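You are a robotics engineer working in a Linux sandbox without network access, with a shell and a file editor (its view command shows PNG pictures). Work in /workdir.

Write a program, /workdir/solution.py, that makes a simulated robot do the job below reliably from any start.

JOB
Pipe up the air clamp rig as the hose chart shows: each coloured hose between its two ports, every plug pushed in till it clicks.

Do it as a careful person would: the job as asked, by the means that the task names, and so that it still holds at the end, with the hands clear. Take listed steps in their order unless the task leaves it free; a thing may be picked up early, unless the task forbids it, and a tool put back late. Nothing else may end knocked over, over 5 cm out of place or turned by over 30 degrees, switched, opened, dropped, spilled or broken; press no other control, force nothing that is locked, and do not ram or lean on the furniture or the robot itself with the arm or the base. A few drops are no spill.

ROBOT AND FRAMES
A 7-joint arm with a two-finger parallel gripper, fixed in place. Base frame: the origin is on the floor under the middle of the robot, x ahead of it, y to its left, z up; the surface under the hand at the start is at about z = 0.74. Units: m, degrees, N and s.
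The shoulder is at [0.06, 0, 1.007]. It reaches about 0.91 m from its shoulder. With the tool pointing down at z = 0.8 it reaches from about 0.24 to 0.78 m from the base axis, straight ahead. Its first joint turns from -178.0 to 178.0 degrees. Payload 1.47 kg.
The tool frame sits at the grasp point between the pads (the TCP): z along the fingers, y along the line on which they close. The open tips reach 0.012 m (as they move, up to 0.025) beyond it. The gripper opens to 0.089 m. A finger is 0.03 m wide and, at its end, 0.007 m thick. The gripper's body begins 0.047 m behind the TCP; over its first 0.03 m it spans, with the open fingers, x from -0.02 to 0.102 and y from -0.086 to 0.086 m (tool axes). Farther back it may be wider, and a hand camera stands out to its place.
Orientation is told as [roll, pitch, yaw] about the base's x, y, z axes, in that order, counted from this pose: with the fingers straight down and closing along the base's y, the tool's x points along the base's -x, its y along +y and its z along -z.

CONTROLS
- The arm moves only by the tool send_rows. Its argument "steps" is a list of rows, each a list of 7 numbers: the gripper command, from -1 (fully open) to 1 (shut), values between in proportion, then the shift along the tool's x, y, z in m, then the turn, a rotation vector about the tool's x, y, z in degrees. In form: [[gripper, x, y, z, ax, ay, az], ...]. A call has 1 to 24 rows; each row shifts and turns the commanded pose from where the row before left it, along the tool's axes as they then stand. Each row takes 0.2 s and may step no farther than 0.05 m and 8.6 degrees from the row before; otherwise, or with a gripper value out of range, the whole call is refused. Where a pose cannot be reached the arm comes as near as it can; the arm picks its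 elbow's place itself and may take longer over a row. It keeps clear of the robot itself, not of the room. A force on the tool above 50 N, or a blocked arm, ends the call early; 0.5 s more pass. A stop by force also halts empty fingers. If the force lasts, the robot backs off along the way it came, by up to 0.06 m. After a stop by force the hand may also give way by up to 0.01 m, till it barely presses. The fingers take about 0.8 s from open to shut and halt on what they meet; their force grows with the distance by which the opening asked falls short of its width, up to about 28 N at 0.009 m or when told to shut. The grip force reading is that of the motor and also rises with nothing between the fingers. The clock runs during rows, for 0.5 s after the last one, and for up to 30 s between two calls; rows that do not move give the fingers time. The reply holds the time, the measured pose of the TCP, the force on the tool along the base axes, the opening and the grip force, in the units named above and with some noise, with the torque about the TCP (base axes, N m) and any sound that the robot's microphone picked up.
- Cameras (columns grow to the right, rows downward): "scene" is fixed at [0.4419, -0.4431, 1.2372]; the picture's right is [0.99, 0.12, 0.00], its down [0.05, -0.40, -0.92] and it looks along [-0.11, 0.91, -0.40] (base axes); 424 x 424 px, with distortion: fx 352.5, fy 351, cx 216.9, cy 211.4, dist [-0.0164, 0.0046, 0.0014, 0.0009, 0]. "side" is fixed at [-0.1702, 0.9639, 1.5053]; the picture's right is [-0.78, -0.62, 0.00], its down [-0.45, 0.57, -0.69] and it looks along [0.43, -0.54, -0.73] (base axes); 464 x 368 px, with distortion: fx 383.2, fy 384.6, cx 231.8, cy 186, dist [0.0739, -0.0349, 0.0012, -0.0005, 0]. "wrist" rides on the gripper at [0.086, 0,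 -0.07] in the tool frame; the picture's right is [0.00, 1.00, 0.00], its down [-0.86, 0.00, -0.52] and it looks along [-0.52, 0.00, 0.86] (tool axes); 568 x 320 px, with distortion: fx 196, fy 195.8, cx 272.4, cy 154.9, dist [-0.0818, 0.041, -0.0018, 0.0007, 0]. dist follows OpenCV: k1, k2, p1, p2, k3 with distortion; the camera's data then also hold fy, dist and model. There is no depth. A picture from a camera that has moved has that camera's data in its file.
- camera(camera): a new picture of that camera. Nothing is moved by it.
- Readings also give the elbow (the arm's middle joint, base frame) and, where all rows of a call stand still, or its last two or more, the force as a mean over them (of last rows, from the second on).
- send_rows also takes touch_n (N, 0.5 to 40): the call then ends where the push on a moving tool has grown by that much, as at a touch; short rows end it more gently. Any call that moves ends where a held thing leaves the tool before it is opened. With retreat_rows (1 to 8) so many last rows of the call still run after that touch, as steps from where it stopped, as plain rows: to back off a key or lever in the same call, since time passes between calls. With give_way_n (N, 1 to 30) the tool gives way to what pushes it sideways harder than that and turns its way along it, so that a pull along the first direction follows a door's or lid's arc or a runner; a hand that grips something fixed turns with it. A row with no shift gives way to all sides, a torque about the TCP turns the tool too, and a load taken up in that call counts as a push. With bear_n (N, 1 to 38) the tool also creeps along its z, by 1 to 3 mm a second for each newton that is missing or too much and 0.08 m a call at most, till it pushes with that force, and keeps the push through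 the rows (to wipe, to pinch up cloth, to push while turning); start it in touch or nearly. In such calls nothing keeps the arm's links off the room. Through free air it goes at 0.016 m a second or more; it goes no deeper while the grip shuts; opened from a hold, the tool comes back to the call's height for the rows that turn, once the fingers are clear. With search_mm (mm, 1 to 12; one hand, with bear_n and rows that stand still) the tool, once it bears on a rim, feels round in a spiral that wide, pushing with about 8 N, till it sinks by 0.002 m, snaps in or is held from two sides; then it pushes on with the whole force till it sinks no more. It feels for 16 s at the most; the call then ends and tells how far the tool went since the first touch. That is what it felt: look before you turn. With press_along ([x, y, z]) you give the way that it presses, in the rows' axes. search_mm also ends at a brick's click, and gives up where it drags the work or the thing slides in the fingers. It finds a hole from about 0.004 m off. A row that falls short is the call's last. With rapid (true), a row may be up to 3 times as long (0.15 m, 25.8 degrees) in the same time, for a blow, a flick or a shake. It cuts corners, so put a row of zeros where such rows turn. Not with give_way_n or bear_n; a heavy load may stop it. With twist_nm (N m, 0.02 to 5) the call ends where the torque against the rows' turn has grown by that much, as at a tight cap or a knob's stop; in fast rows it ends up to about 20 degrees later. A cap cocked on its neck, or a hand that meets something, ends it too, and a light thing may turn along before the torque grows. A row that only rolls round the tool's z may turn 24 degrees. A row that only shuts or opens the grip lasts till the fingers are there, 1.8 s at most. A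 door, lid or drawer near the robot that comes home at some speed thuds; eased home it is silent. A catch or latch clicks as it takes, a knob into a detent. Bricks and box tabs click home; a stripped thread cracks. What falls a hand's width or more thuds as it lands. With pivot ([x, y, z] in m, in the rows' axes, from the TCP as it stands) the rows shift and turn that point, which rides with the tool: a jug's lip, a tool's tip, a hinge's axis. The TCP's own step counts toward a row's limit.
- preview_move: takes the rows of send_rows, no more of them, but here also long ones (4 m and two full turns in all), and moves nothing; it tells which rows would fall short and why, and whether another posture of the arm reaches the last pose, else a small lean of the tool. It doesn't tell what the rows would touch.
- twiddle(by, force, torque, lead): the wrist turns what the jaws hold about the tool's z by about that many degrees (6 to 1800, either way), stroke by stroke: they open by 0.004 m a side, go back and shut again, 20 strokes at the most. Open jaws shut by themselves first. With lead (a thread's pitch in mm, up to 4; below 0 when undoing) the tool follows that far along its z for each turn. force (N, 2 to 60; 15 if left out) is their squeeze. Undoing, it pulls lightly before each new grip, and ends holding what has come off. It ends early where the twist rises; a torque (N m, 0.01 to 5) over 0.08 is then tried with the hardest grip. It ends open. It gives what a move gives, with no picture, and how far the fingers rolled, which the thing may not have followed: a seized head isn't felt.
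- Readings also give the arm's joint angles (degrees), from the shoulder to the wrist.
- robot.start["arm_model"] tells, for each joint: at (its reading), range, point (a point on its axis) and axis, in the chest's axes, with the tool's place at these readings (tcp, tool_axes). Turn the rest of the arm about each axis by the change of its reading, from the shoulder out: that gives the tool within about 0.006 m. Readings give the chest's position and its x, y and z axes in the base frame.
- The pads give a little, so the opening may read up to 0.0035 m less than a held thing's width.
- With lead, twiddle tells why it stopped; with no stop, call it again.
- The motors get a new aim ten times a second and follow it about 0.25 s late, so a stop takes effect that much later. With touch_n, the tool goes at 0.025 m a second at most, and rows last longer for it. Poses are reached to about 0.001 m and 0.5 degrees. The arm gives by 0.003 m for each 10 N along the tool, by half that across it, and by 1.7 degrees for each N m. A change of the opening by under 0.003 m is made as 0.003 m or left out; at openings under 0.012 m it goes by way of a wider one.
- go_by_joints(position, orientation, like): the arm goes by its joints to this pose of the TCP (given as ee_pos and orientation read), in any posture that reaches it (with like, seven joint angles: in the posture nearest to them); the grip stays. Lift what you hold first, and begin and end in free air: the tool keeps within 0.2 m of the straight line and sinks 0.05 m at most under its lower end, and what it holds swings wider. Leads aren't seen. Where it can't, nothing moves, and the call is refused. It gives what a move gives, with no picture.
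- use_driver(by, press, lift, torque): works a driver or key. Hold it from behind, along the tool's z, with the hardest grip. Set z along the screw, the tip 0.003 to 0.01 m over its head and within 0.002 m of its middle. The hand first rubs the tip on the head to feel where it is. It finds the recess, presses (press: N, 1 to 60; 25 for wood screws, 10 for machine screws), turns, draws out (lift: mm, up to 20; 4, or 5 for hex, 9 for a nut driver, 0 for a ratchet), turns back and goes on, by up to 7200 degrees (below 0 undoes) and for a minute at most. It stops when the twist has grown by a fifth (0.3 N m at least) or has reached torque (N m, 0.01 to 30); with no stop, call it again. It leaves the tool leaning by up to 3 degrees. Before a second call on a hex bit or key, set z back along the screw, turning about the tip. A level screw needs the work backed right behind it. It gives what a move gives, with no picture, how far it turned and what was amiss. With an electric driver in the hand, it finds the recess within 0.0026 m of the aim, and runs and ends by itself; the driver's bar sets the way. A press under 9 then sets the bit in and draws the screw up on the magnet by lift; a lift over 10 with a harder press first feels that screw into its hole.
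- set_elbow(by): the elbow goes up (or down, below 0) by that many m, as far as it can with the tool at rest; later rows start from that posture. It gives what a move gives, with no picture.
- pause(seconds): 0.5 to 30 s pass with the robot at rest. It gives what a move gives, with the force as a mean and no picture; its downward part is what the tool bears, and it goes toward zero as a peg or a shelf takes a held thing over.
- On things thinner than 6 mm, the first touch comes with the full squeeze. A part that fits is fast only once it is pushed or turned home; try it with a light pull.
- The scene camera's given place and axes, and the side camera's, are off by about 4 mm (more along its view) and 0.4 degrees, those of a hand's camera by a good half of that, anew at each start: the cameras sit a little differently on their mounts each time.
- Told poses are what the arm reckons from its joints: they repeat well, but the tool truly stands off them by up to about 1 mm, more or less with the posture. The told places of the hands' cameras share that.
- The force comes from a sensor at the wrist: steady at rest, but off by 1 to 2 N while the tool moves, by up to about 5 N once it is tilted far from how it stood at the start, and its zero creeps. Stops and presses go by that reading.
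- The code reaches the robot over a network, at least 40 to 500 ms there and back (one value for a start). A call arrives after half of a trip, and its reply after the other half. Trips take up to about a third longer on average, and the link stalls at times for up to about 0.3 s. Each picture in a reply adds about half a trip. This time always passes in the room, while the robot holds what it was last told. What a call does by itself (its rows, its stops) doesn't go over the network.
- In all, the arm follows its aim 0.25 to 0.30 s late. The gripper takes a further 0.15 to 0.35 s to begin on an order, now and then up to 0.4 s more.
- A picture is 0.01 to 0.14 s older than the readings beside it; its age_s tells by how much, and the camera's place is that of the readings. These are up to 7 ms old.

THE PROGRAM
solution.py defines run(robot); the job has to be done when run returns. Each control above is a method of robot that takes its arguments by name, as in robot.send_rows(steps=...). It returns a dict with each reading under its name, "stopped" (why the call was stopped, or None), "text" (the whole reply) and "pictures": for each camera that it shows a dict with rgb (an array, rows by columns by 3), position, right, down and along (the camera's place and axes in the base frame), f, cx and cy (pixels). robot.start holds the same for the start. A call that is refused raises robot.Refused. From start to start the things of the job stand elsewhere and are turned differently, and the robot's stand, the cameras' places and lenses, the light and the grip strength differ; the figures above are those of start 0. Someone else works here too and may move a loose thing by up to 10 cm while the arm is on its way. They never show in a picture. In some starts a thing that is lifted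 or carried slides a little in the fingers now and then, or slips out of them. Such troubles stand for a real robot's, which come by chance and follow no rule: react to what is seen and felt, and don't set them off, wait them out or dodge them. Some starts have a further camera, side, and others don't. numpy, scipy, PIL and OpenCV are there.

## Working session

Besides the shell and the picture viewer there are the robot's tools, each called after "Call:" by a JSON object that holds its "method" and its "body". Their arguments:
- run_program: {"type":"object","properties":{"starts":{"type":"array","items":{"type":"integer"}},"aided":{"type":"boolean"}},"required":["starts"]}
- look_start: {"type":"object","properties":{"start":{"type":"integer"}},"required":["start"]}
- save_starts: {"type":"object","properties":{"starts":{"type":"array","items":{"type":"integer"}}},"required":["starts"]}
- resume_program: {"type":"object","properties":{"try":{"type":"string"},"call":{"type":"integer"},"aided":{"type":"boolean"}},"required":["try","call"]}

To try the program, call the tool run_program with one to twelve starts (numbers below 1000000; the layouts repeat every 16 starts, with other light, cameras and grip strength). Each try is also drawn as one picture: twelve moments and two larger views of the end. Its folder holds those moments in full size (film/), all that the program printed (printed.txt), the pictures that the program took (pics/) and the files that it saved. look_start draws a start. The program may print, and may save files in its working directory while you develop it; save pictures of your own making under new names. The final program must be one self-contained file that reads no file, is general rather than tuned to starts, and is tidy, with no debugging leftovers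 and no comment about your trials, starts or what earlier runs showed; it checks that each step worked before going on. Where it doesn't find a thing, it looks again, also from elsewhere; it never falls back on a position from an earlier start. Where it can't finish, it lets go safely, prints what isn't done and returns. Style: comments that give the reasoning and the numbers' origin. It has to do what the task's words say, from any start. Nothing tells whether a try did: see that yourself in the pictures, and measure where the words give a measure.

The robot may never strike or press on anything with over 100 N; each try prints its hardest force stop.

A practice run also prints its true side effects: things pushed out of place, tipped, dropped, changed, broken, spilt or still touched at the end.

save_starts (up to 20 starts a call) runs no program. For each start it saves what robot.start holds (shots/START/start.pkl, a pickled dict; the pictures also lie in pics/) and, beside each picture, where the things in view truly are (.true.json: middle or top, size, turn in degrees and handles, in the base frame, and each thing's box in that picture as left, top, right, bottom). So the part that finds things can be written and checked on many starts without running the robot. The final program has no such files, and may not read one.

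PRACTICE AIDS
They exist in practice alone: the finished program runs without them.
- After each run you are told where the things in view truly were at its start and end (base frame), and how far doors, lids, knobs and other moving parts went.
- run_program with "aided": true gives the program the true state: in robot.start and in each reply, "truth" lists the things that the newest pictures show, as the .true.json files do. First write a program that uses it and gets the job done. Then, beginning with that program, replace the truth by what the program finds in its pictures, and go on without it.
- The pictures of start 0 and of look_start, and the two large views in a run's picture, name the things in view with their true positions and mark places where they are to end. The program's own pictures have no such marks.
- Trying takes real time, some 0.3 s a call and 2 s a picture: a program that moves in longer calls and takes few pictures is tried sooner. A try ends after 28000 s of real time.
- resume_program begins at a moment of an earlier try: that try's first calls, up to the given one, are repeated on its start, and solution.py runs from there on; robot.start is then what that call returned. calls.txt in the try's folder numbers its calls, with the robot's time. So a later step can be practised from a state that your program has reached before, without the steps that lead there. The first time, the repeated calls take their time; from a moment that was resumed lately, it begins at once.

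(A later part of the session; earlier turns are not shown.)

```bash
cd /workdir && cat src/60_job.py
```

```text
# ---------------------------------------------------------------------------------- the job

class Job:
    def __init__(self, robot):
        self.robot = robot
        self.arm = Arm(robot)
        self.mount = np.zeros(6)
        self.rig = None
        self.chart = {}  # port: colour, as it should be
        self.filled = {}  # port: colour, where a plug is in the bore
        self.clicked = set()  # those of them that are home
        self.tried = []  # where grasps have failed
        self.idle = 0  # rounds since the last click
        self.dice = np.random.default_rng(0)
        self.rest = None  # where to lay down what the hand holds

    def look(self):
        return View(self.robot.camera(camera="wrist")["pictures"]["wrist"], self.arm, self.mount)

    def travel(self, pos, yaw, pitch=0.0):
        """Goes to a place in free air, facing as near to yaw as is easy."""
        arm = self.arm
        if abs(arm.reply["joint angles"][4]) > 8.0:
            arm.straighten(arm.yaw)
        arm.move(pos, arm.easy_yaw(pos, yaw), pitch=pitch)

    def look_from(self, pos, yaw, pitch=0.0):
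        self.travel(pos, yaw + 360.0 * self.arm.winding, pitch)
        return self.look()

    def find_rig(self):
        """Sweeps round the robot, from where the hand stands, till the row of collars shows."""
        first = self.arm.azimuth(self.arm.pos)
        spots = []
        for radius, height in ((0.44, 0.27), (0.52, 0.24), (0.34, 0.30)):
            for turn in (0, -25, 25, -50, 50, -80, 80):
                azimuth = float(np.clip(first + turn, -130.0, 130.0))
                pos = self.arm.shoulder * [1, 1, 0] + radius * heading(azimuth)
                view = self.look_from(pos + (BENCH_ABOUT + height) * UP, azimuth)
                spots += collar_spots(view, BENCH_ABOUT + PORT_HEIGHT)
                rig, met = match_rig(spots, BENCH_ABOUT)
                if met.sum() >= 8:
                    return rig
        raise GiveUp("the rig was not found")

    def calibrate(self):
        """Fits the rig and the camera's mount to the bores, seen from near at several angles.
        True if they are met to within a pixel."""
        rig, sightings = self.rig, []
        stations = ((0.27, -0.10, 0, 0), (0.12, -0.10, 0, 0), (0.10, -0.09, -40, 0),
                    (0.0, -0.09, 0, 12), (-0.03, -0.09, 0, -15), (-0.10, -0.09, -35, 0),
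                    (-0.25, -0.09, 25, 0), (-0.22, -0.10, 0, 0))
        for along, inward, turn, pitch in stations:
            view = self.look_from(rig.point(along, inward, 0.125), rig.yaw + turn, pitch)
            for port, mouth in enumerate(rig.ports):
                if unit(mouth - view.pos) @ rig.inward > 0.5:
                    pixel = find_bore(view, rig, port, 0.014)
                    if pixel is not None:
                        sightings.append((view, port, pixel))
        self.arm.shift(0.1 * UP)
        self.cal=len(sightings)
        if len(sightings) < 15:
            return False
        self.rig, self.mount, miss = fit_rig(rig, sightings)
        self.cal=len(sightings),miss
        return miss < 1.0

    def find_chart(self):
        """Reads the chart behind the rig, from more places till two readings agree."""
        rig, readings = self.rig, []
        for along, inward, up in ((0.0, 0.0, 0.3), (0.06, 0.03, 0.3), (-0.07, 0.0, 0.28),
                                  (0.13, 0.0, 0.3), (0.03, -0.06, 0.28), (-0.14, 0.02, 0.31),
                                  (0.2, 0.02, 0.31), (0.0, 0.05, 0.32)):
            reading = read_chart(self.look_from(rig.point(along, inward, up), rig.yaw, -42.0), rig)
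            if reading is not None and reading in readings:
                return dict(enumerate(reading))
            readings.append(reading)
        raise GiveUp("the chart can't be read")

    def survey(self, earlier=()):
        """Looks over the bench from two rows of places; from two others if given earlier views."""
        rig, arm = self.rig, self.arm
        if earlier:
            stations = [(along, -0.25, 0.2) for along in (-0.42, -0.22, 0.0, 0.22, 0.44)]
            stations += [(along, -0.09, 0.17) for along in (0.44, 0.29, 0.15, 0.0, -0.15, -0.32)]
        else:
            stations = [(along, -0.16, 0.17) for along in (-0.32, -0.16, 0.0, 0.16, 0.32)]
            stations += [(along, -0.05, 0.15) for along in (0.36, 0.22, 0.07, -0.08, -0.24)]
        first = np.argmin([np.linalg.norm(rig.point(*place) - arm.pos) for place in stations])
        views = list(earlier) + [self.look_from(rig.point(*place), rig.yaw)
                                 for place in stations[first:] + stations[:first]]
        for port in list(self.filled):
            if sum(find_bore(view, rig, port, 0.003) is not None for view in views) > 1:
                print(f"The {self.filled.pop(port)} plug is not in {PORT_NAMES[port]}.")
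                self.clicked.discard(port)
        return Scene(views, rig, arm, self.chart, self.filled)

    def hover(self, grasp, winding):
        """Brings the hand over a grasp in that winding, well above the rig. Returns its yaw."""
        rig, arm = self.rig, self.arm
        yaw = grasp.yaw + 360.0 * winding
        if abs(yaw - arm.yaw) > 150.0:
            # A large turn of the hand is made where its camera sweeps clear of the chart.
            place = rig.point(np.clip(rig.local(grasp.pos)[0], -0.2, 0.3), -0.12, 0.2)
            self.travel(place, arm.yaw)
            arm.straighten(np.clip(yaw, arm.azimuth(place) - 335.0, arm.azimuth(place) - 25.0))
        over = grasp.pos * [1, 1, 0] + (rig.bench + 0.15) * UP - 0.03 * heading(yaw)
        azimuth, radius = arm.azimuth(over), np.linalg.norm((over - arm.shoulder)[:2])
        if yaw > azimuth - 12.0 and radius < 0.53:
            # This near, the upper arm leans back, and a swing to the right would run joint 1
            # into its stop. Begun farther out, the swing takes the elbow round the front.
            outside = over + (0.53 - radius) * heading(azimuth)
            self.travel(outside, yaw)
            arm.move(outside, azimuth + 10.0)
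            arm.move(over, yaw, grasp.roll)
        else:
            self.travel(over, yaw)
        return yaw

    def look_closely(self, scene, plug, grasp, yaw):
        """Fits a plug anew from three places close over it."""
        ahead, aside = heading(yaw), heading(yaw + 90.0)
        places = [plug.pos + 0.04 * side * aside - 0.025 * ahead + 0.1 * UP for side in (1, -1)]
        places.append(plug.pos - 0.005 * ahead + 0.085 * UP)
        height = max(scene.headroom(plug.colour, place, places[2], (yaw, yaw)) for place in places)
        views = []
        for place in places:
            self.arm.move(np.r_[place[:2], max(place[2], height)], yaw, grasp.roll, grasp.pitch)
            views.append(self.look())
        found, met = plug.fitted(views, self.rig)
        self.close=(found,met)
        if met < 0.55 or np.linalg.norm(found.pos - plug.pos) > 0.008:
            raise Setback(f"the {plug.colour} plug is not where it was")
        return found

    def take(self, grasp, yaw):
        """Comes down on a grasp along the fingers, shuts them and checks what they hold."""
        arm = self.arm
        arm.set_gap(grasp.gap)
        above = max(arm.pos[2] - grasp.pos[2], 0.04) / -grasp.down[2]
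        pose = (yaw, grasp.roll, grasp.pitch)
        if not arm.move(grasp.entry - above * grasp.down, *pose):
            raise Setback("the arm doesn't reach the grasp")
        arm.move(grasp.entry, *pose, touch_n=5)
        # The tips may stop on the bench itself, but a tube under them leaves them 5 mm short.
        if np.linalg.norm(arm.pos - grasp.entry) > 0.0025:
            raise Setback("something is under the fingers")
        if np.any(grasp.entry != grasp.pos):
            if not arm.move(np.r_[grasp.pos[:2], arm.pos[2]], *pose, touch_n=6):
                raise Setback("something is behind the fingers")
        arm.set_gap(0.0)
        if not grasp.width - 0.003 < arm.gap < grasp.width + 0.0015:
            raise Setback(f"the fingers shut to {1000 * arm.gap:.1f} mm")
        self.rest = (grasp.pos - 0.008 * grasp.down, *pose)

    def carry(self, pos, *pose):
        """Moves with a hose in hand, gently enough to notice if it catches or slips out."""
        width = self.arm.gap
        there = self.arm.move(pos, *pose, touch_n=5)
        if self.arm.gap < width - 0.003:
            self.rest = None
            raise Setback("the hose slipped out")
        if not there:
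            raise Setback("the hose has caught on something" if self.arm.reply["stopped"]
                          else "the arm can't carry it there")

    def let_go(self):
        """Lays down what the hand holds, opens it and lifts it clear."""
        arm = self.arm
        if self.rest is not None:
            pos, *pose = self.rest
            height = max(arm.pos[2], pos[2])
            if self.rig.local(arm.pos)[1] > -0.06 and arm.pos[2] > pos[2] + 0.01:
                arm.shift(-0.02 * self.rig.inward, touch_n=8)
            if arm.move(np.r_[pos[:2], height], *pose, touch_n=5):
                arm.move(pos, *pose, touch_n=5)
            else:
                arm.shift((pos[2] - arm.pos[2]) * UP, touch_n=5)
        self.rest = None
        arm.set_gap(0.024)
        arm.shift(-0.05 * arm.axes[:, 2], step=0.02)
        along, inward, up = self.rig.local(arm.pos)
        arm.move(self.rig.point(along, min(inward, -0.05), max(up, 0.15)), arm.yaw)

    def push(self, tare, first, enough):
        """Pushes towards a port in steps till it clicks, the force is 41 N or enough(force) says
        so. Returns the tool's pose at the end, and then takes the force off.

        The arm gives by 0.4 mm a newton, and nearly as much sideways and down, which would jam
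        the stem. So each step yields to the force across the bore, and adds as much to the aim's
        lead across it as the 5 N of that step will bend the arm."""
        arm, inward = self.arm, self.rig.inward
        across = np.eye(3) - np.outer(inward, inward)
        arm.heard, aim, step = "", arm.pos, first * inward
        self.pushlog=[]
        while arm.nudge(step):
            aim, force = aim + step, arm.force - tare
            push = -force @ inward
            self.pushlog.append((round(float(self.rig.local(arm.pos)[1])*1e3,1),f"{push:.0f}({force@self.rig.along:.0f},{force[2]:.0f})"))
            if arm.clicked or push > 41.0 or enough(push):
                step = arm.pos - aim
                break
            step = (min(0.003, (45.0 - push) * 0.0004) * inward
                    + across @ (0.0005 * force + 5.0 / max(push, 15.0) * (aim - arm.pos)))
        else:
            step = -0.003 * inward
        pose = arm.pos, arm.axes
        arm.nudge(step)
        return pose

    def bring(self, scene, plug, hold, port, yaw, roll):
        """Carries the held plug in front of its port and measures there how it lies in the
        fingers. Returns the place of the port's mouth."""
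        rig, arm, mouth = self.rig, self.arm, self.rig.ports[port]
        pose = (yaw, roll, hold.pitch)
        # A tip that lies under the rig has to come out backwards before it can rise.
        under = rig.local(plug.pos + TIP * plug.axis)[1] + 0.006
        if under > 0.0:
            back = min(under / max(plug.axis @ rig.inward, 0.5), 0.06) * heading(plug.yaw)
            self.carry(arm.pos - back + 0.003 * UP, arm.yaw, arm.roll, arm.pitch)
        # From one of these places to the next, what lies behind the tip moves by some 12 pixels.
        places = [hold.aim(mouth - back * rig.inward + up * UP, pose, rig.inward)
                  for back, up in ((0.07, 0.006), (0.043, 0.0), (0.024, 0.0))]
        height = max(places[0][2], scene.headroom(plug.colour, arm.pos, places[0], (arm.yaw, yaw)))
        self.carry(np.r_[arm.pos[:2], height], arm.yaw, arm.roll, arm.pitch)
        self.carry(np.r_[places[0][:2], height], *pose)
        views = []
        for place in places:
            self.carry(place, *pose)
            views.append(self.look())
        hold.see(views)
        if hold.rise > hold.pitch + 6.0:
            raise Setback("the plug has pivoted in the fingers")
        # Seen from here, the bore also corrects the arm's own error. Its height rests as much
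        # on the camera's mount as on that, so half of the change is taken.
        bore = find_bore(views[-1], rig, port, 0.004)
        if bore is None:
            return mouth
        return mouth + (views[-1].on_plane(bore, mouth, rig.inward) - mouth) * [1.0, 1.0, 0.5]

    def plug_in(self, hold, mouth, yaw, roll):
        """Feels the held plug into the bore before it and pushes it on; True if it clicks.

        In a bore the tip is 7 mm deep before the force is 15 N, and home at 14 mm. At 19 mm the
        fingers would meet the collar, so the plug has then slid back in them."""
        arm, inward = self.arm, self.rig.inward
        pose = (yaw, roll, hold.pitch)

        def depth():
            return (arm.pos + arm.axes @ tip - mouth) @ inward

        for _ in range(8):
            # The aim is 0.4 mm high, as the first newtons of the push bend the arm down.
            self.carry(hold.aim(mouth - 0.005 * inward + 0.0004 * UP, pose, inward), *pose)
            tip, tare = hold.best_tip(arm.axes, inward), arm.force
            pressed = self.push(tare, 0.01, lambda force: (
                depth() > 0.019 or (force > 15.0 and depth() < 0.0055)))
            self.poked(locals())
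            if arm.clicked:
                return True
            # A light pull tells for sure: a stem in its bore holds on.
            arm.nudge(-0.003 * inward)
            if (arm.force - tare) @ inward > 3.0:
                self.push(tare, 0.003, lambda force: depth() > 0.019)
                self.poked(locals())
                return arm.clicked
            hold.missed(*pressed, mouth, inward)
            arm.nudge(-0.003 * inward)
        raise Setback("the plug doesn't find the bore")

    def poked(self,l): pass

    def pipe(self, scene, plug, port, grasp, route):
        """Takes one plug to its port."""
        winding = route[1]
        plug = self.look_closely(scene, plug, grasp, self.hover(grasp, winding))
        _, grasp, route = scene.plug_grasp(plug, port)
        if grasp is None or route[1] != winding:
            raise Setback(f"the {plug.colour} plug can't be taken as planned")
        self.take(grasp, grasp.yaw + 360.0 * winding)
        hold, yaw, roll = Hold(plug, self.arm), self.rig.yaw + 360.0 * winding, route[2]
        mouth = self.bring(scene, plug, hold, port, yaw, roll)
        self.filled[port] = plug.colour
        clicked = self.plug_in(hold, mouth, yaw, roll)
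        self.rest = None
        self.note(port, clicked)

    def press_home(self, scene, port):
        """Pushes on a plug that is in its bore but hasn't clicked. The fingers close loosely
        round the tube and bear on the sleeve's back, so that nothing can slide."""
        rig, arm = self.rig, self.arm
        _, winding, roll = scene.route(None, port)
        # Home, the sleeve's taper ends 32 mm before the mouth; out by 14 mm, it is still clear
        # of pads that are 30 mm wide.
        grasp = Grasp(rig, rig.ports[port] - 0.063 * rig.inward - 0.004 * UP, 0.004, rig.yaw,
                      0.011, roll)
        pose = (self.hover(grasp, winding), roll)
        arm.set_gap(grasp.gap)
        arm.move(grasp.pos - 0.06 * grasp.down, *pose)
        if not arm.move(grasp.pos, *pose, touch_n=5):
            raise Setback(f"something is in the way at {PORT_NAMES[port]}")
        arm.set_gap(grasp.width)
        pos, _ = self.push(arm.force, 0.003, lambda force: rig.local(arm.pos)[1] > -0.043)
        self.poked(locals())
        # With the plug home, the taper stops the TCP 46 mm before the mouth; short of its catch,
        # 51 mm before it. So one whose click went unheard is known as well.
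        self.note(port, arm.clicked or -0.048 < rig.local(pos)[1] < -0.043)

    def note(self, port, clicked):
        if not clicked:
            raise Setback(f"no click at {PORT_NAMES[port]}")
        self.clicked.add(port)
        self.idle = -1
        print(f"The {self.chart[port]} hose has clicked into {PORT_NAMES[port]}.")

    def draw(self, grasp, shift, turn, winding):
        """Takes a hose and draws it along: at the shift's height, or else low enough for its
        plug to pass under others."""
        yaw, lean = self.hover(grasp, winding), (grasp.roll, grasp.pitch)
        self.take(grasp, yaw)
        self.rest = None
        self.carry(grasp.pos + (shift[2] + 0.006) * UP, yaw, *lean)
        self.carry(grasp.pos + shift + 0.006 * UP, yaw + turn, *lean)
        if shift[2] > 0.0:
            self.arm.shift(-0.7 * shift[2] * UP, touch_n=3)

    def options(self, scene):
        """All that could be done next, as (cost, place of the hold, function that does it). What
        only moves a hose comes second, and is worked out only if nothing cheap takes one home."""
        ways = [(0.0, self.rig.ports[port], self.press_home, scene, port)
                for port in self.filled if port not in self.clicked]
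        draws = []
        for end in filter(None, map(scene.last_seen, scene.lacks)):
            off_bench = self.rig.local(end.pos)[1] < -0.26
            draws.append((25.0, scene.fetches(end) if off_bench else scene.shifts(end)))
        for plug in itertools.chain(*scene.loose.values()):
            draws.append((15.0, scene.shifts(plug)))
            port, free = scene.port_for(plug), scene.free[plug.colour]
            cost, grasp, route = scene.plug_grasp(plug, port)
            # A hose is finished before the next is begun. Its outer end goes first: the other
            # is then dragged round to the side where the wrist has room.
            inner = abs(PORT_ALONG[port]) < max(abs(PORT_ALONG[free]))
            cost += 4.0 * (len(free) - 1) + 4.0 * inner + 3.0 * scene.buried(plug.colour)
            if grasp is not None:
                ways.append((cost, grasp.pos, self.pipe, scene, plug, port, grasp, route))
        if all(cost + self.grudge(place) > 28.0 for cost, place, *_ in ways):
            # How a hose follows is hard to foresee. The longer nothing comes of it, the more
            # the choice is left to chance, so that it can't go round in circles.
            ways += [(extra + cost + self.dice.uniform(0.0, 3.0 * self.idle), grasp.pos, self.draw,
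                      grasp, *way) for extra, some in draws for cost, grasp, *way in some]
        return [(cost + self.grudge(place), place, functools.partial(*action))
                for cost, place, *action in ways if np.isfinite(cost)]

    def choose(self, scene):
        """The cheapest option. Before a dear one, it looks from more places."""
        options = self.options(scene)
        if all(cost > (28.0 if scene.lacks else 50.0) for cost, _, _ in options):
            options = self.options(self.survey(scene.views))
        if not options:
            raise GiveUp("no hold is to be had on the remaining hoses")
        return min(options, key=lambda option: option[0])

    def grudge(self, pos):
        """The added cost of a grasp at a place where others have come to nothing."""
        return 12.0 * sum(np.linalg.norm(pos - place) < 0.015 for place in self.tried)

    def work(self):
        for _ in range(3):
            self.rig = self.find_rig()
            if self.calibrate():
                break
        else:
            raise GiveUp("the ports can't be made out")
        self.chart = self.find_chart()
        self.arm.set_gap(0.024)
        for turn in itertools.count():
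            scene = self.survey()
            if len(self.clicked) == len(self.chart):
                return
            if turn == 80 or self.idle == 25:
                raise GiveUp("more tries don't help")
            _, place, action = self.choose(scene)
            try:
                action()
            except Setback as setback:
                print(f"Trying again: {setback}.")
                self.tried.append(place)
            self.let_go()
            self.idle += 1


def run(robot):
    job = Job(robot)
    try:
        job.work()
        print("All hoses are piped up as the chart shows.")
    except (GiveUp, robot.Refused) as reason:
        missing = [name for port, name in enumerate(PORT_NAMES) if port not in job.clicked]
        print(f"Not finished: {reason}. Still to be plugged: {', '.join(missing)}.")
        if job.arm.grip > 0.8:
            job.let_go()
    job.arm.shift(0.08 * UP)
```

```bash
cd /workdir && cat src/50_hoses.py src/55_hand.py
```

```text
# -------------------------------------------------------------------------------- the hoses

CELL = 0.003
HOSE_LENGTH = 0.42
SLEEVE_RADIUS, TUBE_RADIUS = 0.0075, 0.003
# Along a plug from its sleeve's middle: the sleeve's half length, the nut's front, the tip.
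SLEEVE_HALF, NUT_FRONT, TIP = 0.0095, 0.0165, 0.0305


class Plug:
    """A plug by its sleeve's middle, its heading and how far its tip rises (degrees)."""

    def __init__(self, colour, pos, yaw, rise=0.0):
        self.colour, self.pos, self.yaw, self.rise = colour, np.array(pos), yaw, rise
        self.axis = heading(yaw) * np.cos(np.radians(rise)) + UP * np.sin(np.radians(rise))

    def bulk(self):
        """Points that fill the plug out, if each is taken to be as thick as the tube."""
        across = 0.0045 * heading(self.yaw + 90.0)
        spine = self.pos + np.arange(-0.008, TIP, 0.004)[:, None] * self.axis
        return np.vstack([spine, spine[:6] + across, spine[:6] - across])

    def contour(self, view):
        """Points where the view should see the plug's colour end: the flanks of sleeve, taper
        and tube, and the near half of the front rim, which on a yellow plug is the nut's."""
        across = unit(np.cross(self.axis, view.pos - self.pos))
        near = np.cross(across, self.axis)
        at = 0.001 * np.array([7, 3.5, 0, -3.5, -7, -14, -21, -27])[:, None]
        radius = 0.001 * np.array([7.5] * 5 + [5, 3, 3])[:, None]
        front, rim = (NUT_FRONT, 0.0065) if self.colour == "yellow" else (SLEEVE_HALF, 0.0075)
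        turn = np.radians([-40, -20, 0, 20, 40])[:, None]
        # Blur into the nut makes the colour seem to lie 1.3 mm farther back than it does.
        return self.pos - 0.0013 * self.axis + np.vstack([
            at * self.axis + radius * across, at * self.axis - radius * across,
            front * self.axis + rim * (np.cos(turn) * near + np.sin(turn) * across)])

    def misses(self, views):
        """How far, in pixels, each contour point lies inside the colour; views by points."""
        return np.array([view.sample_few(view.outline(self.colour), self.contour(view))
                         for view in views])

    def shown(self, views, rig):
        """Which contour points can be seen. The rim is judged 4 mm back, as its own nut would
        pass for a yellow hose in the way."""
        back = np.r_[np.zeros(16), np.full(5, 0.004)][:, None] * self.axis
        return np.array([view.sample_few(view.unclear(self.colour, rig),
                                         self.contour(view) - back, 1.0) for view in views]) < 0.5

    def fitted(self, views, rig):
        """The plug whose contour best meets the colour's edges, and the share that meets them.
        A sixth unknown takes up how much blur swells the colour."""
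        x = np.r_[self.pos, self.yaw, self.rise, 0.0]
        scale = np.r_[[0.001] * 3, 3.0, 3.0, 0.5]

        def plug(x):
            return Plug(self.colour, x[:3], x[3], x[4])

        def misses(step):
            y = x + step * scale
            sunk = min(y[2] - rig.bench - SLEEVE_RADIUS, 0.0)
            return np.r_[(plug(y).misses(views) - y[5])[shown],
                         y[4] / 10.0, y[5] / 0.3, np.full(4, sunk / 0.001)]

        for softness in (1.5, 0.6):
            shown = plug(x).shown(views, rig)
            x = x + scale * least_squares(misses, np.zeros(6), loss="cauchy", f_scale=softness,
                                          max_nfev=20, ftol=1e-3).x
        met = np.abs(misses(np.zeros(6))[:-6]) < 1.0
        # Under two views' worth of points can't place a plug, so the lack counts as missed.
        return plug(x), met.sum() / max(len(met), 1.5 * shown.shape[1])


def carve(views, rig):
    """For each colour, the cells over the bench that two views or more show in that colour and
    next to none shows as bare."""
    ticks = [np.arange(*span, CELL) for span in ((-0.51, 0.56), (-0.40, 0.07), (CELL, 0.12))]
    grid = np.stack(np.meshgrid(*ticks, indexing="ij"), -1)
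    local = grid.reshape(-1, 3)
    cells = rig.origin + local @ rig.axes
    votes = np.zeros((len(cells), 2, len(COLOURS)), np.float32)
    for view in views:
        clear = np.stack([1 - view.unclear(colour, rig) for colour in COLOURS], -1)
        layers = np.stack([clear * np.stack([view.shares[c] for c in COLOURS], -1), clear], -2)
        # Farther than 0.42 m, a tube is under 3 pixels wide.
        near = np.flatnonzero(np.sum((cells - view.pos) ** 2, 1) < 0.42 ** 2)
        col, row = np.round(view.project(cells[near])).astype(int).T
        inside = (col >= 0) & (col < clear.shape[1]) & (row >= 0) & (row < clear.shape[0])
        near, col, row = near[inside], col[inside], row[inside]
        # The rig hides only what lies beyond the plane of its mouths.
        seen = ~(view.paint(rig.solids())[row, col] & (local[near, 1] > 0))
        votes[near[seen]] += layers[row[seen], col[seen]]
    # Two views can also pair one leg of a hose with the other, high over the bench.
    needed = np.where(local[:, 2] < 0.025, 1.5, 2.3)
    clouds = {}
    for k, colour in enumerate(COLOURS):
        filled = votes[:, 0, k] > np.maximum(needed, 0.65 * votes[:, 1, k])
        filled[filled] = rig.distance(cells[filled]) > CELL
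        # Collars, nuts and chance meetings of rays leave specks. A piece of hose is long, and it
        # comes down to the bench or to a port.
        pieces, _ = ndimage.label(filled.reshape(grid.shape[:3]), np.ones((3, 3, 3)))
        long = [np.hypot(a.stop - a.start, b.stop - b.start) * CELL > 0.04 and c.start * CELL < 0.06
                for a, b, c in ndimage.find_objects(pieces)]
        clouds[colour] = cells[np.array([False] + long)[pieces.ravel()]]
    return clouds


def centre_line(cloud):
    """Points along the middle of a cloud, about 4 mm apart. A cloud's own thickness says little:
    black comes out thin, and views from above leave all of them too tall."""
    squash = np.array([1.0, 1.0, 0.5])
    tree, points, line = cKDTree(cloud * squash), cloud, np.zeros((0, 3))
    for _ in range(2):
        points = [cloud[tree.query_ball_point(point * squash, 0.009)].mean(0) for point in points]
    for point in points:
        if np.all(np.linalg.norm((line - point) * squash, axis=1) > CELL):
            line = np.vstack([line, point])
    return line


def find_plugs(colour, cloud, views, rig):
    """The plugs of a colour, best first: where its cloud is thicker than a tube and a plug's
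    contour fits."""
    if not len(cloud):
        return []
    radii = np.array([np.where(view.sample(view.unclear(colour, rig), cloud, 1.0) < 0.5,
                               view.sample(view.outline(colour), cloud) * view.depth(cloud)
                               / view.focal[0], np.nan) for view in views])
    radius = np.ma.median(np.ma.masked_invalid(radii), axis=0).filled(0.0)
    found = []
    for _ in range(10):
        if radius.max() < 0.0042:
            break
        spot = cloud[radius.argmax()]
        radius[np.linalg.norm(cloud - spot, axis=1) < 0.022] = 0.0
        near = sorted(views, key=lambda view: np.linalg.norm(view.pos - spot))[:6]
        yaw = max(range(0, 360, 15), key=lambda yaw: np.sum(
            ramp(np.abs(Plug(colour, spot, yaw).misses(near)), 3.0, 0.0)))
        plug, met = max((Plug(colour, spot, yaw + turn).fitted(near, rig) for turn in (0, 180)),
                        key=lambda fit: fit[1])
        if met > 0.62 and np.linalg.norm(plug.pos - spot) < 0.015:
            found.append((met, plug))
    plugs = []
    for met, plug in sorted(found, key=lambda fit: -fit[0]):
        if all(np.linalg.norm(plug.pos - other.pos) > 0.022 for other in plugs):
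            plug.met = met
            plugs.append(plug)
    return plugs


# --------------------------------------------------------------------------- taking hold

def box_distances(points, pos, axes, boxes):
    """How far each point lies outside the nearest of some boxes in the tool's axes."""
    local = ((points - pos) @ axes)[:, None]
    boxes = np.array(boxes)
    return np.maximum(boxes[:, 0::2] - local, local - boxes[:, 1::2]).max(-1).min(-1)


def points_near(points, pos, reach):
    return points[np.linalg.norm((points - pos)[:, :2], axis=1) < reach]


class Grasp:
    """The hand's pose to take something round, of that radius, whose axis passes centre. The
    fingers may come down some way ahead and slide back, which brushes another hose aside."""

    def __init__(self, rig, centre, radius, yaw, slack, roll=0.0, pitch=0.0, ahead=0.0):
        self.centre, self.yaw, self.roll, self.pitch = centre, yaw, roll, pitch
        self.width, self.gap = 2 * radius, 2 * (radius + slack)
        self.axes = tool_axes(yaw, roll, pitch)
        self.down = self.axes[:, 2]
        # The tips go 9 mm past the axis, or as far as the bench lets their lowest corner.
        drop = 0.015 * abs(self.axes[2, 0]) + (self.gap / 2 + 0.007) * abs(self.axes[2, 1])
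        self.bite = min(0.009, (centre[2] - rig.bench - drop - 0.2 * radius) / -self.down[2])
        self.pos = centre + (self.bite - finger_reach(self.width)) * self.down
        self.entry = self.pos + ahead * heading(yaw)

    def distances(self, points):
        """How far points are from what the hand sweeps as it comes down, or squeezes as it shuts."""
        tip = finger_reach(self.width)
        boxes = np.array(hand_boxes(self.gap)
                         + [(-0.015, 0.015, -self.gap / 2, self.gap / 2, tip - self.bite, tip)])
        boxes[:-1, 4] = -1.0
        return box_distances(points_near(points, self.entry, 0.12), self.entry, self.axes, boxes)

    def enclosed(self, points):
        """How many points come to lie between the fingers."""
        box = (-0.015, 0.015, -self.gap / 2, self.gap / 2, -1.0, 1.0)
        return np.sum(box_distances(points, self.entry, self.axes, [box]) < 0)


def measure_nut(view):
    """The pixel of the middle of the held nut's front edge, or None, and how strongly each half
    row beyond it shows an edge across the stem. The picture's rows run across the plug."""
    col, row = view.project(view.tool_pos + view.tool_axes @ [-0.021, 0.0, 0.012])
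    cols, rows = col + np.arange(-12.0, 12.1, 0.5), row + np.arange(-22.0, 42.0, 0.5)
    patch = cv2.remap(view.balanced, *np.float32(np.meshgrid(cols, rows)), cv2.INTER_LINEAR)
    # Brass has 0.22 of this in any shade, wood 0.09 and the steel of the stem none.
    brass = (patch[..., :2].min(-1) - patch[..., 2]) / (patch.sum(-1) + 20.0)
    middle = brass[:, np.abs(cols - col) <= 3.0].mean(1)
    falls = np.flatnonzero((middle[:-1] > 0.12) & (middle[1:] <= 0.12))
    falls = [k for k in falls if 10 <= k < 80 and middle[k - 5:k - 2].min() > 0.15]
    if not falls:
        return None, None
    k = falls[0]
    weights = ramp(brass[k - 6:k - 2].mean(0), 0.12, 0.18)
    nut = np.array([weights @ cols / weights.sum(),
                    rows[k] + 0.5 * (middle[k] - 0.12) / (middle[k] - middle[k + 1])])
    logs = np.log(patch + 12.0)
    tones = np.dstack([logs.mean(-1), 2.0 * (logs[..., 0] - logs[..., 2])])
    change = np.linalg.norm(ndimage.gaussian_filter(tones, (2.5, 1, 0), order=(1, 0, 0)), axis=-1)
    return nut, change[k:k + 44, np.abs(cols - nut[0]) <= 3.0].mean(1)


class Hold:
    """How a plug may lie in the fingers, as many weighted guesses in the tool's axes.

    The pads set it straight sideways, but it can pivot and slide between them. The hand's camera
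    looks along that same plane, so pictures and touches at the port have to settle it together.
    """
    COUNT = 40000

    def __init__(self, plug, arm):
        dice = np.random.default_rng(0)
        middle = (plug.pos - arm.pos) @ arm.axes * [1, 0, 1]
        rise = np.degrees(np.arcsin(-plug.axis @ arm.axes[:, 2]))
        # Half of the guesses stay as grasped, to within the fit. The others have slid: down,
        # and tip up, the way that the hose's weight pulls.
        slid = np.arange(self.COUNT) % 2
        spread = np.where(slid[:, None], [0.002, 0.0005, 0.0025, 10.0], [0.0008, 0.0005, 0.0005, 1.5])
        noise = dice.normal(size=(self.COUNT, 4)) * spread + slid[:, None] * [0, 0, 0.0015, 7.0]
        self.weights = np.where(slid, 0.3, 0.7)
        self.middles, self.rises = middle + noise[:, :3], rise + noise[:, 3]
        cos, sin = np.cos(np.radians(self.rises)), np.sin(np.radians(self.rises))
        self.ahead = np.stack([-cos, 0 * cos, -sin], 1)
        self.above = np.stack([sin, 0 * cos, -cos], 1)
        self.tips = self.middles + TIP * self.ahead

    def weigh(self, miss, doubt):
        """Takes in a measurement, by each guess's miss in units of its noise. With the
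        likelihood doubt the measurement is nonsense."""
        self.weights = self.weights * (np.exp(-0.5 * miss ** 2) + doubt)
        self.weights /= self.weights.sum()

    def see(self, views):
        """Takes in pictures with different backgrounds, as far as they show the nut."""
        nuts, edges = zip(*[measure_nut(view) for view in views])
        if nuts[-1] is None:
            return
        view = views[-1]
        nut, tip = (view.project(view.tool_pos + points @ view.tool_axes.T) for points in (
            self.middles + NUT_FRONT * self.ahead + 0.006 * self.above,
            self.tips + 0.003 * self.above))
        self.weigh((nut[:, 0] - nuts[-1][0]) / 1.0, 0.01)
        self.weigh((nut[:, 1] - nuts[-1][1]) / 0.8, 0.001)
        # The stem is opaque: its end is the first edge that stays put while the background
        # moves. Its round outline makes it read 0.4 pixels short.
        same = [edge for other, edge in zip(nuts, edges)
                if other is not None and abs(other[1] - nuts[-1][1]) < 1.2]
        peaks = find_peaks(np.median(same, axis=0)[8:], height=0.05)[0]
        if len(peaks):
            length = 4.4 + 0.5 * peaks[0]
            self.length=length
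            self.weigh((tip[:, 1] - nut[:, 1] - length) / 0.7, 0.1 ** len(same))
        self.nut=nuts[-1]

    @property
    def rise(self):
        return np.average(self.rises, weights=self.weights)

    @property
    def pitch(self):
        """The hand's pitch that levels the plug. Beyond 6 degrees it would lean on the rig."""
        return float(np.clip(self.rise, -28.0, 6.0))

    def aim(self, target, pose, inward):
        """The place of the TCP that, in a pose (yaw, roll, pitch), puts the tip at a target."""
        axes = tool_axes(*pose)
        return target - axes @ self.best_tip(axes, inward)

    def best_tip(self, axes, inward):
        """The place of the tip that, aimed at a bore, gets in for the most guesses."""
        across = np.cross(inward, UP)
        frame = np.array([across, UP, inward]) @ axes
        tips = self.tips @ frame.T
        mean = np.average(tips, axis=0, weights=self.weights)
        ticks = np.arange(-0.0101, 0.0102, 0.0002)
        chance = np.histogram2d(*(tips - mean)[:, :2].T, bins=ticks, weights=self.weights)[0]
        best = np.unravel_index(ndimage.gaussian_filter(chance, 4.0).argmax(), chance.shape)
        return (mean + np.r_[ticks[list(best)] + 0.0001, 0.0]) @ frame

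    def missed(self, pos, axes, mouth, inward):
        """Takes in that, in this pose, the tip rested on the collar's face and not in its bore."""
        tips = pos + self.tips @ axes.T - mouth
        depth = tips @ inward
        # Pressed with 15 N, the pads give by 1.2 mm; the bore's chamfer takes 1.2 mm as well.
        self.weigh((depth - 0.0012) / 0.0007, 0.02)
        off = np.linalg.norm(tips - depth[:, None] * inward, axis=1)
        self.weights *= 0.03 + ramp(off, 0.0008, 0.0018)
```

```bash
cd /workdir && cat dev_tail.py build.sh; cat dg.py lg.py sc.py t10.py; ls runs | tail -12
```

```text
import pickle, traceback, time as _time
class Logged:
    def __init__(s, robot):
        s.r = robot; s.start = robot.start; s.Refused = robot.Refused; s.log = [('start', {}, s.strip(robot.start))]
    def strip(s, r):
        r = dict(r); r['pictures'] = {c: {k: v for k, v in p.items() if k != 'rgb'} for c, p in r.get('pictures', {}).items()}
        return r
    def __getattr__(s, name):
        def call(**k):
            try:
                r = getattr(s.r, name)(**k)
            except s.Refused as e:
                s.log.append((name, k, {'refused': str(e)})); D('REFUSED', name, e); raise
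            s.log.append((name, k, s.strip(r))); return r
        return call
LR=[None]; DBG=[]; EV=[]; _print=print
import resource
def D(*a):
    DBG.append(f"[{len(LR[0].log)-1 if LR[0] else 0}] "+' '.join(str(x) for x in a))
    if LR[0]: open('dbg.txt','a').write(DBG[-1]+'\n')
def _dump(): pickle.dump(LR[0].log, open('log.pkl', 'wb')); pickle.dump(EV, open('ev.pkl', 'wb'))
MAXROUNDS=int(globals().get('MAXROUNDS',99))
class Enough(BaseException): pass
def print(*a):
    D('>>',*a)
    if 'has clicked' not in a[0] and 'All hoses' not in a[0]: _print(f"[{len(LR[0].log)-1 if LR[0] else 0}]",*a)
def L(rig,p): return (rig.local(p)*1e3).round().astype(int).tolist()
def PL(rig,p): return f"{p.colour} {L(rig,p.pos)} y{wrap(p.yaw-rig.yaw):.0f} r{p.rise:.0f}"
def GR(rig,g): return f"{L(rig,g.pos)} y{wrap(g.yaw-rig.yaw):.0f} ro{g.roll:.0f} p{g.pitch:.0f} gap{g.gap*1e3:.0f} bite{g.bite*1e3:.1f} in{np.linalg.norm(g.entry-g.pos)*1e3:.0f}"
def _wrap(cls,name,before=None,after=None):
    if not hasattr(cls,name): return
    f=getattr(cls,name)
    @functools.wraps(f)
    def g(s,*a,**k):
        if before: before(s,*a,**k)
        r=f(s,*a,**k)
        if after: after(s,r,*a,**k)
        return r
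    setattr(cls,name,g)
def _truth(s):
    if not LR[0]: return []
    for n,k,r in reversed(LR[0].log):
        if 'truth' in r:
            t=r['truth']; t=t['things'] if isinstance(t,dict) else t; out=[]
            for x in t:
                if x['name'].endswith('hose plug'):
                    p=Plug(x['name'].split()[0],x['centre'],x['yaw']+90,x['tilt']-90); p.pos=p.pos-0.0075*p.axis; out.append(p)
            return out
    return []
def _near(s,p,colour):
    t=[q for q in _truth(s) if q.colour==colour]
    return min(t,key=lambda q:np.linalg.norm(q.pos-p)) if t else None
def _surveyed(s,r,*a,**k):
    EV.append(('survey',len(LR[0].log)-1,len(r.views),dict(s.filled)))
    _dump()
    D('SURVEY',f"t={s.arm.reply['time']:.0f} mem={resource.getrusage(0).ru_maxrss//1000} cpu={_time.process_time():.0f}",' | '.join(PL(s.rig,p) for c in COLOURS for p in r.loose[c]),'MISSING',[c for c in COLOURS if len(r.loose[c])+len(r.ends[c])<2])
    if sum(e[0]=='survey' for e in EV)>MAXROUNDS: raise Enough()
def _closely(s,r,scene,plug,*a):
    q=_near(s,r.pos,r.colour)
    D('  close',PL(s.rig,r),'moved',(s.rig.axes@(r.pos-plug.pos)*1e3).round(1),*(('ERR',(s.rig.axes@(r.pos-q.pos)*1e3).round(1),round(wrap(r.yaw-q.yaw)),round(r.rise-q.rise)) if q else ()))
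def _seen(h,r,views):
    v=views[-1]; m=np.average(h.middles,axis=0,weights=h.weights)
    q=min(_truth(None),key=lambda q:np.linalg.norm(q.pos-v.tool_pos),default=None)
    D('  hold',hasattr(h,'nut'),(m*1e3).round(1),'rise %.1f'%h.rise,'len',getattr(h,'length',None),*(('TRUE',((q.pos-v.tool_pos)@v.tool_axes*1e3).round(1),round(np.degrees(np.arcsin(-q.axis@v.tool_axes[:,2])))) if q else ()))
_wrap(Job,'calibrate',after=lambda s,r:(EV.append(('calib',np.r_[s.rig.origin,s.rig.yaw],s.mount)),D('fine',s.rig.origin.round(4),round(s.rig.yaw,2),(s.mount*1e3).round(1),s.cal)))
_wrap(Job,'survey',after=_surveyed)
_wrap(Job,'options',after=lambda s,r,scene:D('  options',[(o[2].args[1].colour,o[2].args[2],round(float(o[0]),1)) for o in r if o[2].func.__name__=='pipe'],'best %.1f'%min([o[0] for o in r]+[999])))
_wrap(Job,'pipe',before=lambda s,scene,plug,port,grasp,route:D('PIPE',PL(s.rig,plug),'->',PORT_NAMES[port],np.round(route,1).tolist()))
_wrap(Job,'draw',before=lambda s,grasp,shift,turn,w:(D('DRAW',GR(s.rig,grasp),(s.rig.axes@shift*1e3).round(),round(turn),w),_print('draw',end=' ')))
_wrap(Job,'look_closely',after=_closely)
_wrap(Job,'take',before=lambda s,g,y:D('  take',GR(s.rig,g)),after=lambda s,r,g,y:D('  taken gap',s.arm.gap,(s.rig.axes@(s.arm.pos-g.pos)*1e3).round(1),'j5',s.arm.reply['joint angles'][4]))
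_wrap(Hold,'see',after=_seen)
def _poked(s,l):
    if 'tip' not in l: return D('  press',s.pushlog,s.arm.heard)
    off=((s.arm.axes@l['tip'])@s.rig.inward-s.rig.local(l['mouth'])[1])*1e3
    D('  poke tip',(l['tip']*1e3).round(1),'pitch %.1f'%l['pose'][2],' '.join(f'{d+off:.1f}@{f}' for d,f in s.pushlog),s.arm.heard)
Job.poked=_poked
_wrap(Job,'bring',after=lambda s,r,sc,pl,h,port,*a:D('  bore',(s.rig.axes@(r-s.rig.ports[port])*1e3).round(1)))
_rc=read_chart
def read_chart(v,rig):
    r=_rc(v,rig); D('chart',[(''.join(c[0] if c!='black' else 'k' for c in k),n) for k,n in v.readings.most_common(3) if n]); return r
if 'PRESET' in globals():
    _init=Job.__init__
    def _pi(s,r): _init(s,r); s.filled=dict(PRESET); s.clicked=set(PRESET)
    Job.__init__=_pi
    Job.find_rig=lambda s:Rig(*CAL[:4])
    def _cal(s): s.mount=np.array(CAL[4:]); EV.append(('calib',np.array(CAL[:4]),s.mount)); return True
    Job.calibrate=_cal
    Job.find_chart=lambda s:dict(enumerate("red blue blue red yellow green black green yellow black".split()))
_run = run
def run(robot):
    lr = LR[0] = Logged(robot); DBG.clear(); EV.clear(); t=_time.time()
    try:
        _run(lr)
    except Enough: pass
    except Exception:
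        _print(traceback.format_exc()); D(traceback.format_exc())
    finally:
        _print('clicks',sum('has clicked' in x for x in DBG),'pokes',sum('poke tip' in x for x in DBG),'real',round(_time.time()-t))
        _dump()
#!/bin/sh
cd /workdir; cat src/[0-9]*.py ${1:-/dev/null} dev_tail.py > solution.py
import sys,re
run=sys.argv[1]; a=int(sys.argv[2]) if len(sys.argv)>2 else 0; b=int(sys.argv[3]) if len(sys.argv)>3 else 99999; pat=sys.argv[4] if len(sys.argv)>4 else '.'
for l in open(run+'/dbg.txt'):
    m=re.match(r'\[(\d+)\]',l)
    if (not m or a<=int(m[1])<=b) and re.search(pat,l): print(re.sub(r' +',' ',l.rstrip().replace("'","").replace(', ',',').replace('Trying again: ','!! '))[:260])
import sys,pickle,numpy as np
import solution as S
run=sys.argv[1]; a,b=int(sys.argv[2]),int(sys.argv[3])
log=pickle.load(open(run+'/log.pkl','rb')); ev=pickle.load(open(run+'/ev.pkl','rb')); rig=S.Rig(*ev[0][1])
for i in range(a,b+1):
    n,k,r=log[i]
    if 'refused' in r: print(i,n,r); continue
    if n=='camera': continue
    o=r['orientation']
    print(i,n[:6],len(k.get('steps',[])),{x:y for x,y in k.items() if x not in('steps','like','position','orientation')},'t',r['time'],(rig.local(np.array(r['ee_pos']))*1e3).round(1),np.round([o[0],o[1],S.wrap(o[2]-rig.yaw)],1),'F',(rig.axes@np.array(r.get('mean force',r['wrist_force']))).round(1),'gap',r['finger_gap'],r['grip_force'],'J',np.round(r['joint angles']).astype(int).tolist(),(r['stopped'] or '')[:50],r.get('heard',''))
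import sys,pickle,numpy as np,cv2,functools
import solution as S, replay
from tools_mont import *
COL={'blue':(40,90,255),'red':(255,40,40),'yellow':(255,220,0),'green':(0,200,60),'black':(0,0,0)}
@functools.cache
def load_run(run):
    ev=pickle.load(open(run+'/ev.pkl','rb')); cal=[e for e in ev if e[0]=='calib'][-1]
    R=replay.Replay(run); return ev,S.Rig(*cal[1]),cal[2],R
def job_at(run,call):
    ev,rig,mount,R=load_run(run)
    e=[e for e in ev if e[0]=='survey' and e[1]<=call][-1]
    job=S.Job(R); job.rig=rig; job.mount=mount; arm=job.arm; vs=[]
    for i,(n,k,r) in enumerate(R.log[1:e[1]+1],1):
        if 'ee_pos' in r: arm.take(r)
        if 'wrist' in r.get('pictures',{}) and i>e[1]-80: vs.append(S.View(r['pictures']['wrist'],arm,mount))
    job.filled=dict(e[3]); job.clicked=set(e[3]); job.chart=dict(enumerate("red blue blue red yellow green black green yellow black".split()))
    return job,S.Scene(vs[-e[2]:],rig,arm,job.chart,job.filled)
def surveys(run): return [e[1] for e in load_run(run)[0] if e[0]=='survey']
def draw(scene,sc=0.8):
    rig=scene.rig; im=np.full((int(620*sc),int(1080*sc),3),225,np.uint8)
    px=lambda u,n:(int((u*1e3+520)*sc),int((80-n*1e3)*sc)); pz=lambda u,z:(int((u*1e3+520)*sc),int((615-z*1e3)*sc))
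    for b in S.RIG_BOXES: cv2.rectangle(im,px(b[0],b[2]),px(b[1],b[3]),(150,150,150),-1)
    for c,cl in scene.clouds.items():
        l=rig.local(cl)
        for u,n,z in l[np.argsort(l[:,2])]:
            f=min(z/0.12,1)*0.7; cv2.circle(im,px(u,n),1,tuple(int(x*(1-f)+255*f) for x in COL[c]) if z<0.06 else (255,0,255),-1); cv2.circle(im,pz(u,z),1,COL[c],-1)
    for c,ln in scene.lines.items():
        for u,n,z in rig.local(ln): im[px(u,n)[::-1]]=(255,255,255) if c!='yellow' else (0,0,0); im[pz(u,z)[::-1]]=(255,255,255) if c!='yellow' else (0,0,0)
    for c,ps in list(scene.loose.items())+[(c,[p]) for c in scene.lacks for p in [scene.last_seen(c)] if p]:
        for p in ps: cv2.arrowedLine(im,px(*rig.local(p.pos)[:2]),px(*rig.local(p.pos+0.03*p.axis)[:2]),(120,0,120),2)
    return im
if __name__=='__main__':
    ims=[]
    for a in sys.argv[1:]:
        run,call=a.split(':'); job,scene=job_at('runs/'+run,int(call)); i=draw(scene); cv2.putText(i,a,(5,15),0,0.5,(0,0,0),1); ims.append(i)
    save('v/a.png',mont(ims,2))
import sys,time,numpy as np
import solution as S
from sc import job_at
for a in sys.argv[1:]:
    run,call=a.split(':'); job,scene=job_at('runs/'+run,int(call)); t=time.time(); o=sorted(job.options(scene),key=lambda o:o[0]); rig=job.rig
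    print(a,len(o),'%.1fs'%(time.time()-t))
    seen=[]
    for c,p,f in o:
        if any(np.allclose(p,q) for q in seen): continue
        seen.append(p)
        if len(seen)>3: break
        if f.func.__name__=='pipe': print('   %.1f pipe'%c,S.PL(rig,f.args[1]),f.args[2],S.GR(rig,f.args[3]),np.round(f.args[4],1))
        else: g,sh,tu,w=f.args; print('   %.1f draw'%c,S.GR(rig,g),(rig.axes@sh*1e3).round(),round(tu),w)
013_start9
014_start2
015_start2
016_start0
017_start14
018_start14
019_start19
019_start21
019_start23
019_start24
019_start28
019_start29
```

```bash
cd /workdir && python dg.py runs/019_start21 0 2000 'SURVEY|DRAW|PIPE|!!|>>' | cut -c1-200
```

```text
[48] SURVEY t=53 mem=642 cpu=10 blue [-263,-32,7] y-4 r2 | blue [-172,-36,7] y-2 r1 | red [-92,-118,6] y-10 r0 | red [-1,-133,6] y-10 r1 | yellow [35,-72,6] y-12 r1 | yellow [-35,-53,7] y-19 r1 | gree
[48] PIPE blue [-263,-32,7] y-4 r2 -> CLAMP 2 [0.0,0.0,0.0]
[82] >> The blue hose has clicked into CLAMP 2.
[105] SURVEY t=129 mem=799 cpu=18 blue [-153,-30,7] y7 r2 | red [-1,-133,6] y-10 r0 | red [-92,-117,6] y-10 r0 | yellow [35,-72,6] y-12 r1 | yellow [-35,-53,7] y-20 r-0 | green [186,-129,7] y-34 r0 | 
[105] PIPE blue [-153,-30,7] y7 r2 -> VALVE A [0.0,0.0,0.0]
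[135] >> The blue hose has clicked into VALVE A.
[158] SURVEY t=198 mem=799 cpu=26 red [-92,-118,7] y-10 r0 | red [-1,-133,6] y-10 r0 | yellow [35,-73,7] y-12 r0 | yellow [-35,-53,7] y-20 r0 | green [186,-129,7] y-34 r0 | green [136,-91,6] y-47 r-0 
[158] PIPE green [186,-129,7] y-34 r0 -> EJECTOR 3 [1.0,0.0,-15.0]
[204] >> The green hose has clicked into EJECTOR 3.
[231] SURVEY t=291 mem=799 cpu=33 red [-1,-133,6] y-10 r-0 | red [-92,-118,7] y-9 r-0 | yellow [35,-72,7] y-11 r0 | yellow [-35,-53,7] y-20 r-0 | green [107,-39,7] y-2 r1 | black [344,-179,7] y-14 r-2
[231] PIPE green [107,-39,7] y-2 r1 -> VALVE D [0.5,0.0,0.0]
[260] >> The green hose has clicked into VALVE D.
[284] SURVEY t=363 mem=813 cpu=40 red [-92,-117,7] y-10 r0 | red [-1,-133,6] y-10 r1 | yellow [35,-72,7] y-11 r2 | yellow [-35,-53,7] y-20 r0 | black [253,-160,7] y-11 r-0 | black [344,-179,7] y-15 r-
[284] PIPE black [344,-179,7] y-15 r-4 -> REGULATOR OUT [0.5,-1.0,0.0]
[317] >> The black hose has clicked into REGULATOR OUT.
[340] SURVEY t=443 mem=839 cpu=47 red [-1,-133,6] y-10 r-0 | red [-92,-118,7] y-10 r0 | yellow [35,-73,7] y-11 r2 | yellow [-35,-53,7] y-20 r2 | black [219,-114,7] y43 r0 MISSING []
[340] PIPE black [219,-114,7] y43 r0 -> VALVE P [0.3,-1.0,0.0]
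[367] >> The black hose has clicked into VALVE P.
[391] SURVEY t=512 mem=839 cpu=54 red [-1,-133,6] y-10 r0 | red [-92,-118,7] y-10 r-0 | yellow [-35,-53,7] y-20 r1 | yellow [35,-73,7] y-12 r2 MISSING []
[391] PIPE yellow [-35,-53,7] y-20 r1 -> VALVE C [0.5,0.0,0.0]
[422] >> The yellow hose has clicked into VALVE C.
[447] SURVEY t=589 mem=839 cpu=61 red [-92,-117,7] y-10 r1 | red [-1,-133,7] y-9 r1 | yellow [71,-39,7] y3 r0 MISSING []
[447] DRAW [-18,-233,26] y-12 ro0 p0 gap18 bite2.4 in0 [ -7. -39. 0.] 0 0
[477] SURVEY t=636 mem=839 cpu=70 red [-2,-173,7] y-12 r1 | red [-88,-137,7] y-12 r0 | yellow [71,-38,7] y3 r-0 MISSING []
[477] DRAW [-15,-231,26] y-13 ro0 p0 gap18 bite2.4 in0 [-27. -30. 0.] 33 0
[508] SURVEY t=685 mem=839 cpu=79 red [-59,-203,7] y18 r2 | red [-87,-187,7] y-9 r2 | yellow [71,-38,7] y2 r-1 MISSING []
[508] PIPE red [-87,-187,7] y-9 r2 -> CLAMP 1 [1.0,0.0,15.0]
[518] >> !! something is under the fingers.
[541] SURVEY t=726 mem=839 cpu=85 red [-59,-203,7] y18 r1 | red [-87,-187,6] y-12 r0 | yellow [71,-38,7] y3 r1 MISSING []
[541] PIPE red [-59,-203,7] y18 r1 -> VALVE B [0.2,0.0,0.0]
[574] >> The red hose has clicked into VALVE B.
[598] SURVEY t=802 mem=839 cpu=90 red [-174,-92,7] y31 r-0 | yellow [71,-38,7] y2 r1 MISSING []
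[598] PIPE red [-174,-92,7] y31 r-0 -> CLAMP 1 [2.3,0.0,15.0]
[631] >> The red hose has clicked into CLAMP 1.
[657] SURVEY t=878 mem=839 cpu=97 yellow [71,-37,7] y2 r1 MISSING []
[657] DRAW [-5,-92,46] y-9 ro0 p0 gap18 bite9.0 in0 [-73. -53. 0.] 0 0
[664] >> !! the hose has caught on something.
[687] SURVEY t=919 mem=839 cpu=103 yellow [73,-35,7] y0 r-1 MISSING []
[709] SURVEY t=947 mem=839 cpu=114 yellow [73,-35,7] y-0 r1 MISSING []
[709] DRAW [67,-158,26] y-2 ro0 p0 gap18 bite2.4 in0 [-19. -35. 0.] 0 0
[715] >> !! something is under the fingers.
[743] SURVEY t=1001 mem=839 cpu=122 yellow [73,-35,7] y0 r-0 MISSING []
[765] SURVEY t=1031 mem=839 cpu=132 yellow [73,-34,7] y0 r0 MISSING []
[765] DRAW [-3,-71,52] y-7 ro0 p0 gap18 bite9.0 in0 [-22. -87. 0.] 0 0
[772] >> !! the hose has caught on something.
[797] SURVEY t=1078 mem=839 cpu=139 yellow [73,-34,7] y0 r-0 MISSING []
[819] SURVEY t=1108 mem=839 cpu=149 yellow [73,-34,7] y0 r0 MISSING []
[819] DRAW [-1,-54,58] y-4 ro0 p0 gap18 bite9.0 in0 [-39. -81. 0.] 0 0
[825] >> !! the hose has caught on something.
[850] SURVEY t=1156 mem=839 cpu=156 yellow [73,-34,7] y0 r-1 MISSING []
[872] SURVEY t=1185 mem=839 cpu=165 yellow [73,-34,7] y0 r-0 MISSING []
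[872] DRAW [-16,-145,37] y-12 ro0 p0 gap18 bite9.0 in0 [-38. -47. 0.] 0 0
[879] >> !! the hose has caught on something.
[904] SURVEY t=1235 mem=839 cpu=172 yellow [73,-35,7] y-2 r1 MISSING []
[926] SURVEY t=1264 mem=839 cpu=182 yellow [73,-35,7] y-2 r2 MISSING []
[926] DRAW [65,-140,26] y8 ro0 p0 gap18 bite2.4 in0 [ 32. -84. 0.] 0 -1
[935] >> !! the hose has caught on something.
[960] SURVEY t=1321 mem=839 cpu=189 yellow [55,-35,6] y8 r-0 MISSING []
[960] DRAW [-20,-158,31] y-6 ro0 p0 gap18 bite9.0 in0 [-31. -51. 0.] 0 0
[969] >> !! the hose has caught on something.
[992] SURVEY t=1370 mem=839 cpu=195 yellow [57,-34,7] y5 r1 MISSING []
[992] DRAW [61,-123,26] y-1 ro0 p0 gap18 bite2.4 in0 [-22. -56. 0.] 0 0
[1001] >> !! the hose has caught on something.
[1028] SURVEY t=1422 mem=839 cpu=203 yellow [60,-40,7] y1 r1 MISSING []
[1028] DRAW [60,-52,27] y1 ro0 p-5 gap27 bite4.2 in0 [-77. -47. 0.] 11 0
[1034] >> !! the hose has caught on something.
[1058] SURVEY t=1467 mem=839 cpu=212 yellow [58,-40,7] y3 r1 MISSING []
[1058] DRAW [61,-96,26] y2 ro0 p0 gap18 bite2.4 in0 [-19. -35. 0.] 0 0
[1067] >> !! the hose has caught on something.
[1094] SURVEY t=1522 mem=839 cpu=221 yellow [84,-35,7] y-5 r1 MISSING []
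[1116] SURVEY t=1551 mem=839 cpu=231 yellow [84,-34,7] y-5 r2 MISSING []
[1116] DRAW [-11,-116,40] y-12 ro0 p0 gap18 bite9.0 in0 [-68. -59. 0.] 0 0
[1123] >> !! the hose has caught on something.
[1146] SURVEY t=1597 mem=839 cpu=238 yellow [83,-35,7] y-5 r1 MISSING []
[1170] SURVEY t=1629 mem=839 cpu=247 yellow [83,-34,7] y-5 r1 MISSING []
[1170] DRAW [-13,-119,39] y-14 ro0 p0 gap18 bite9.0 in0 [-68. -59. 0.] 0 0
[1177] >> !! the hose has caught on something.
[1200] SURVEY t=1674 mem=839 cpu=254 yellow [83,-34,7] y-6 r-0 MISSING []
[1224] SURVEY t=1704 mem=840 cpu=263 yellow [83,-34,7] y-7 r1 MISSING []
```

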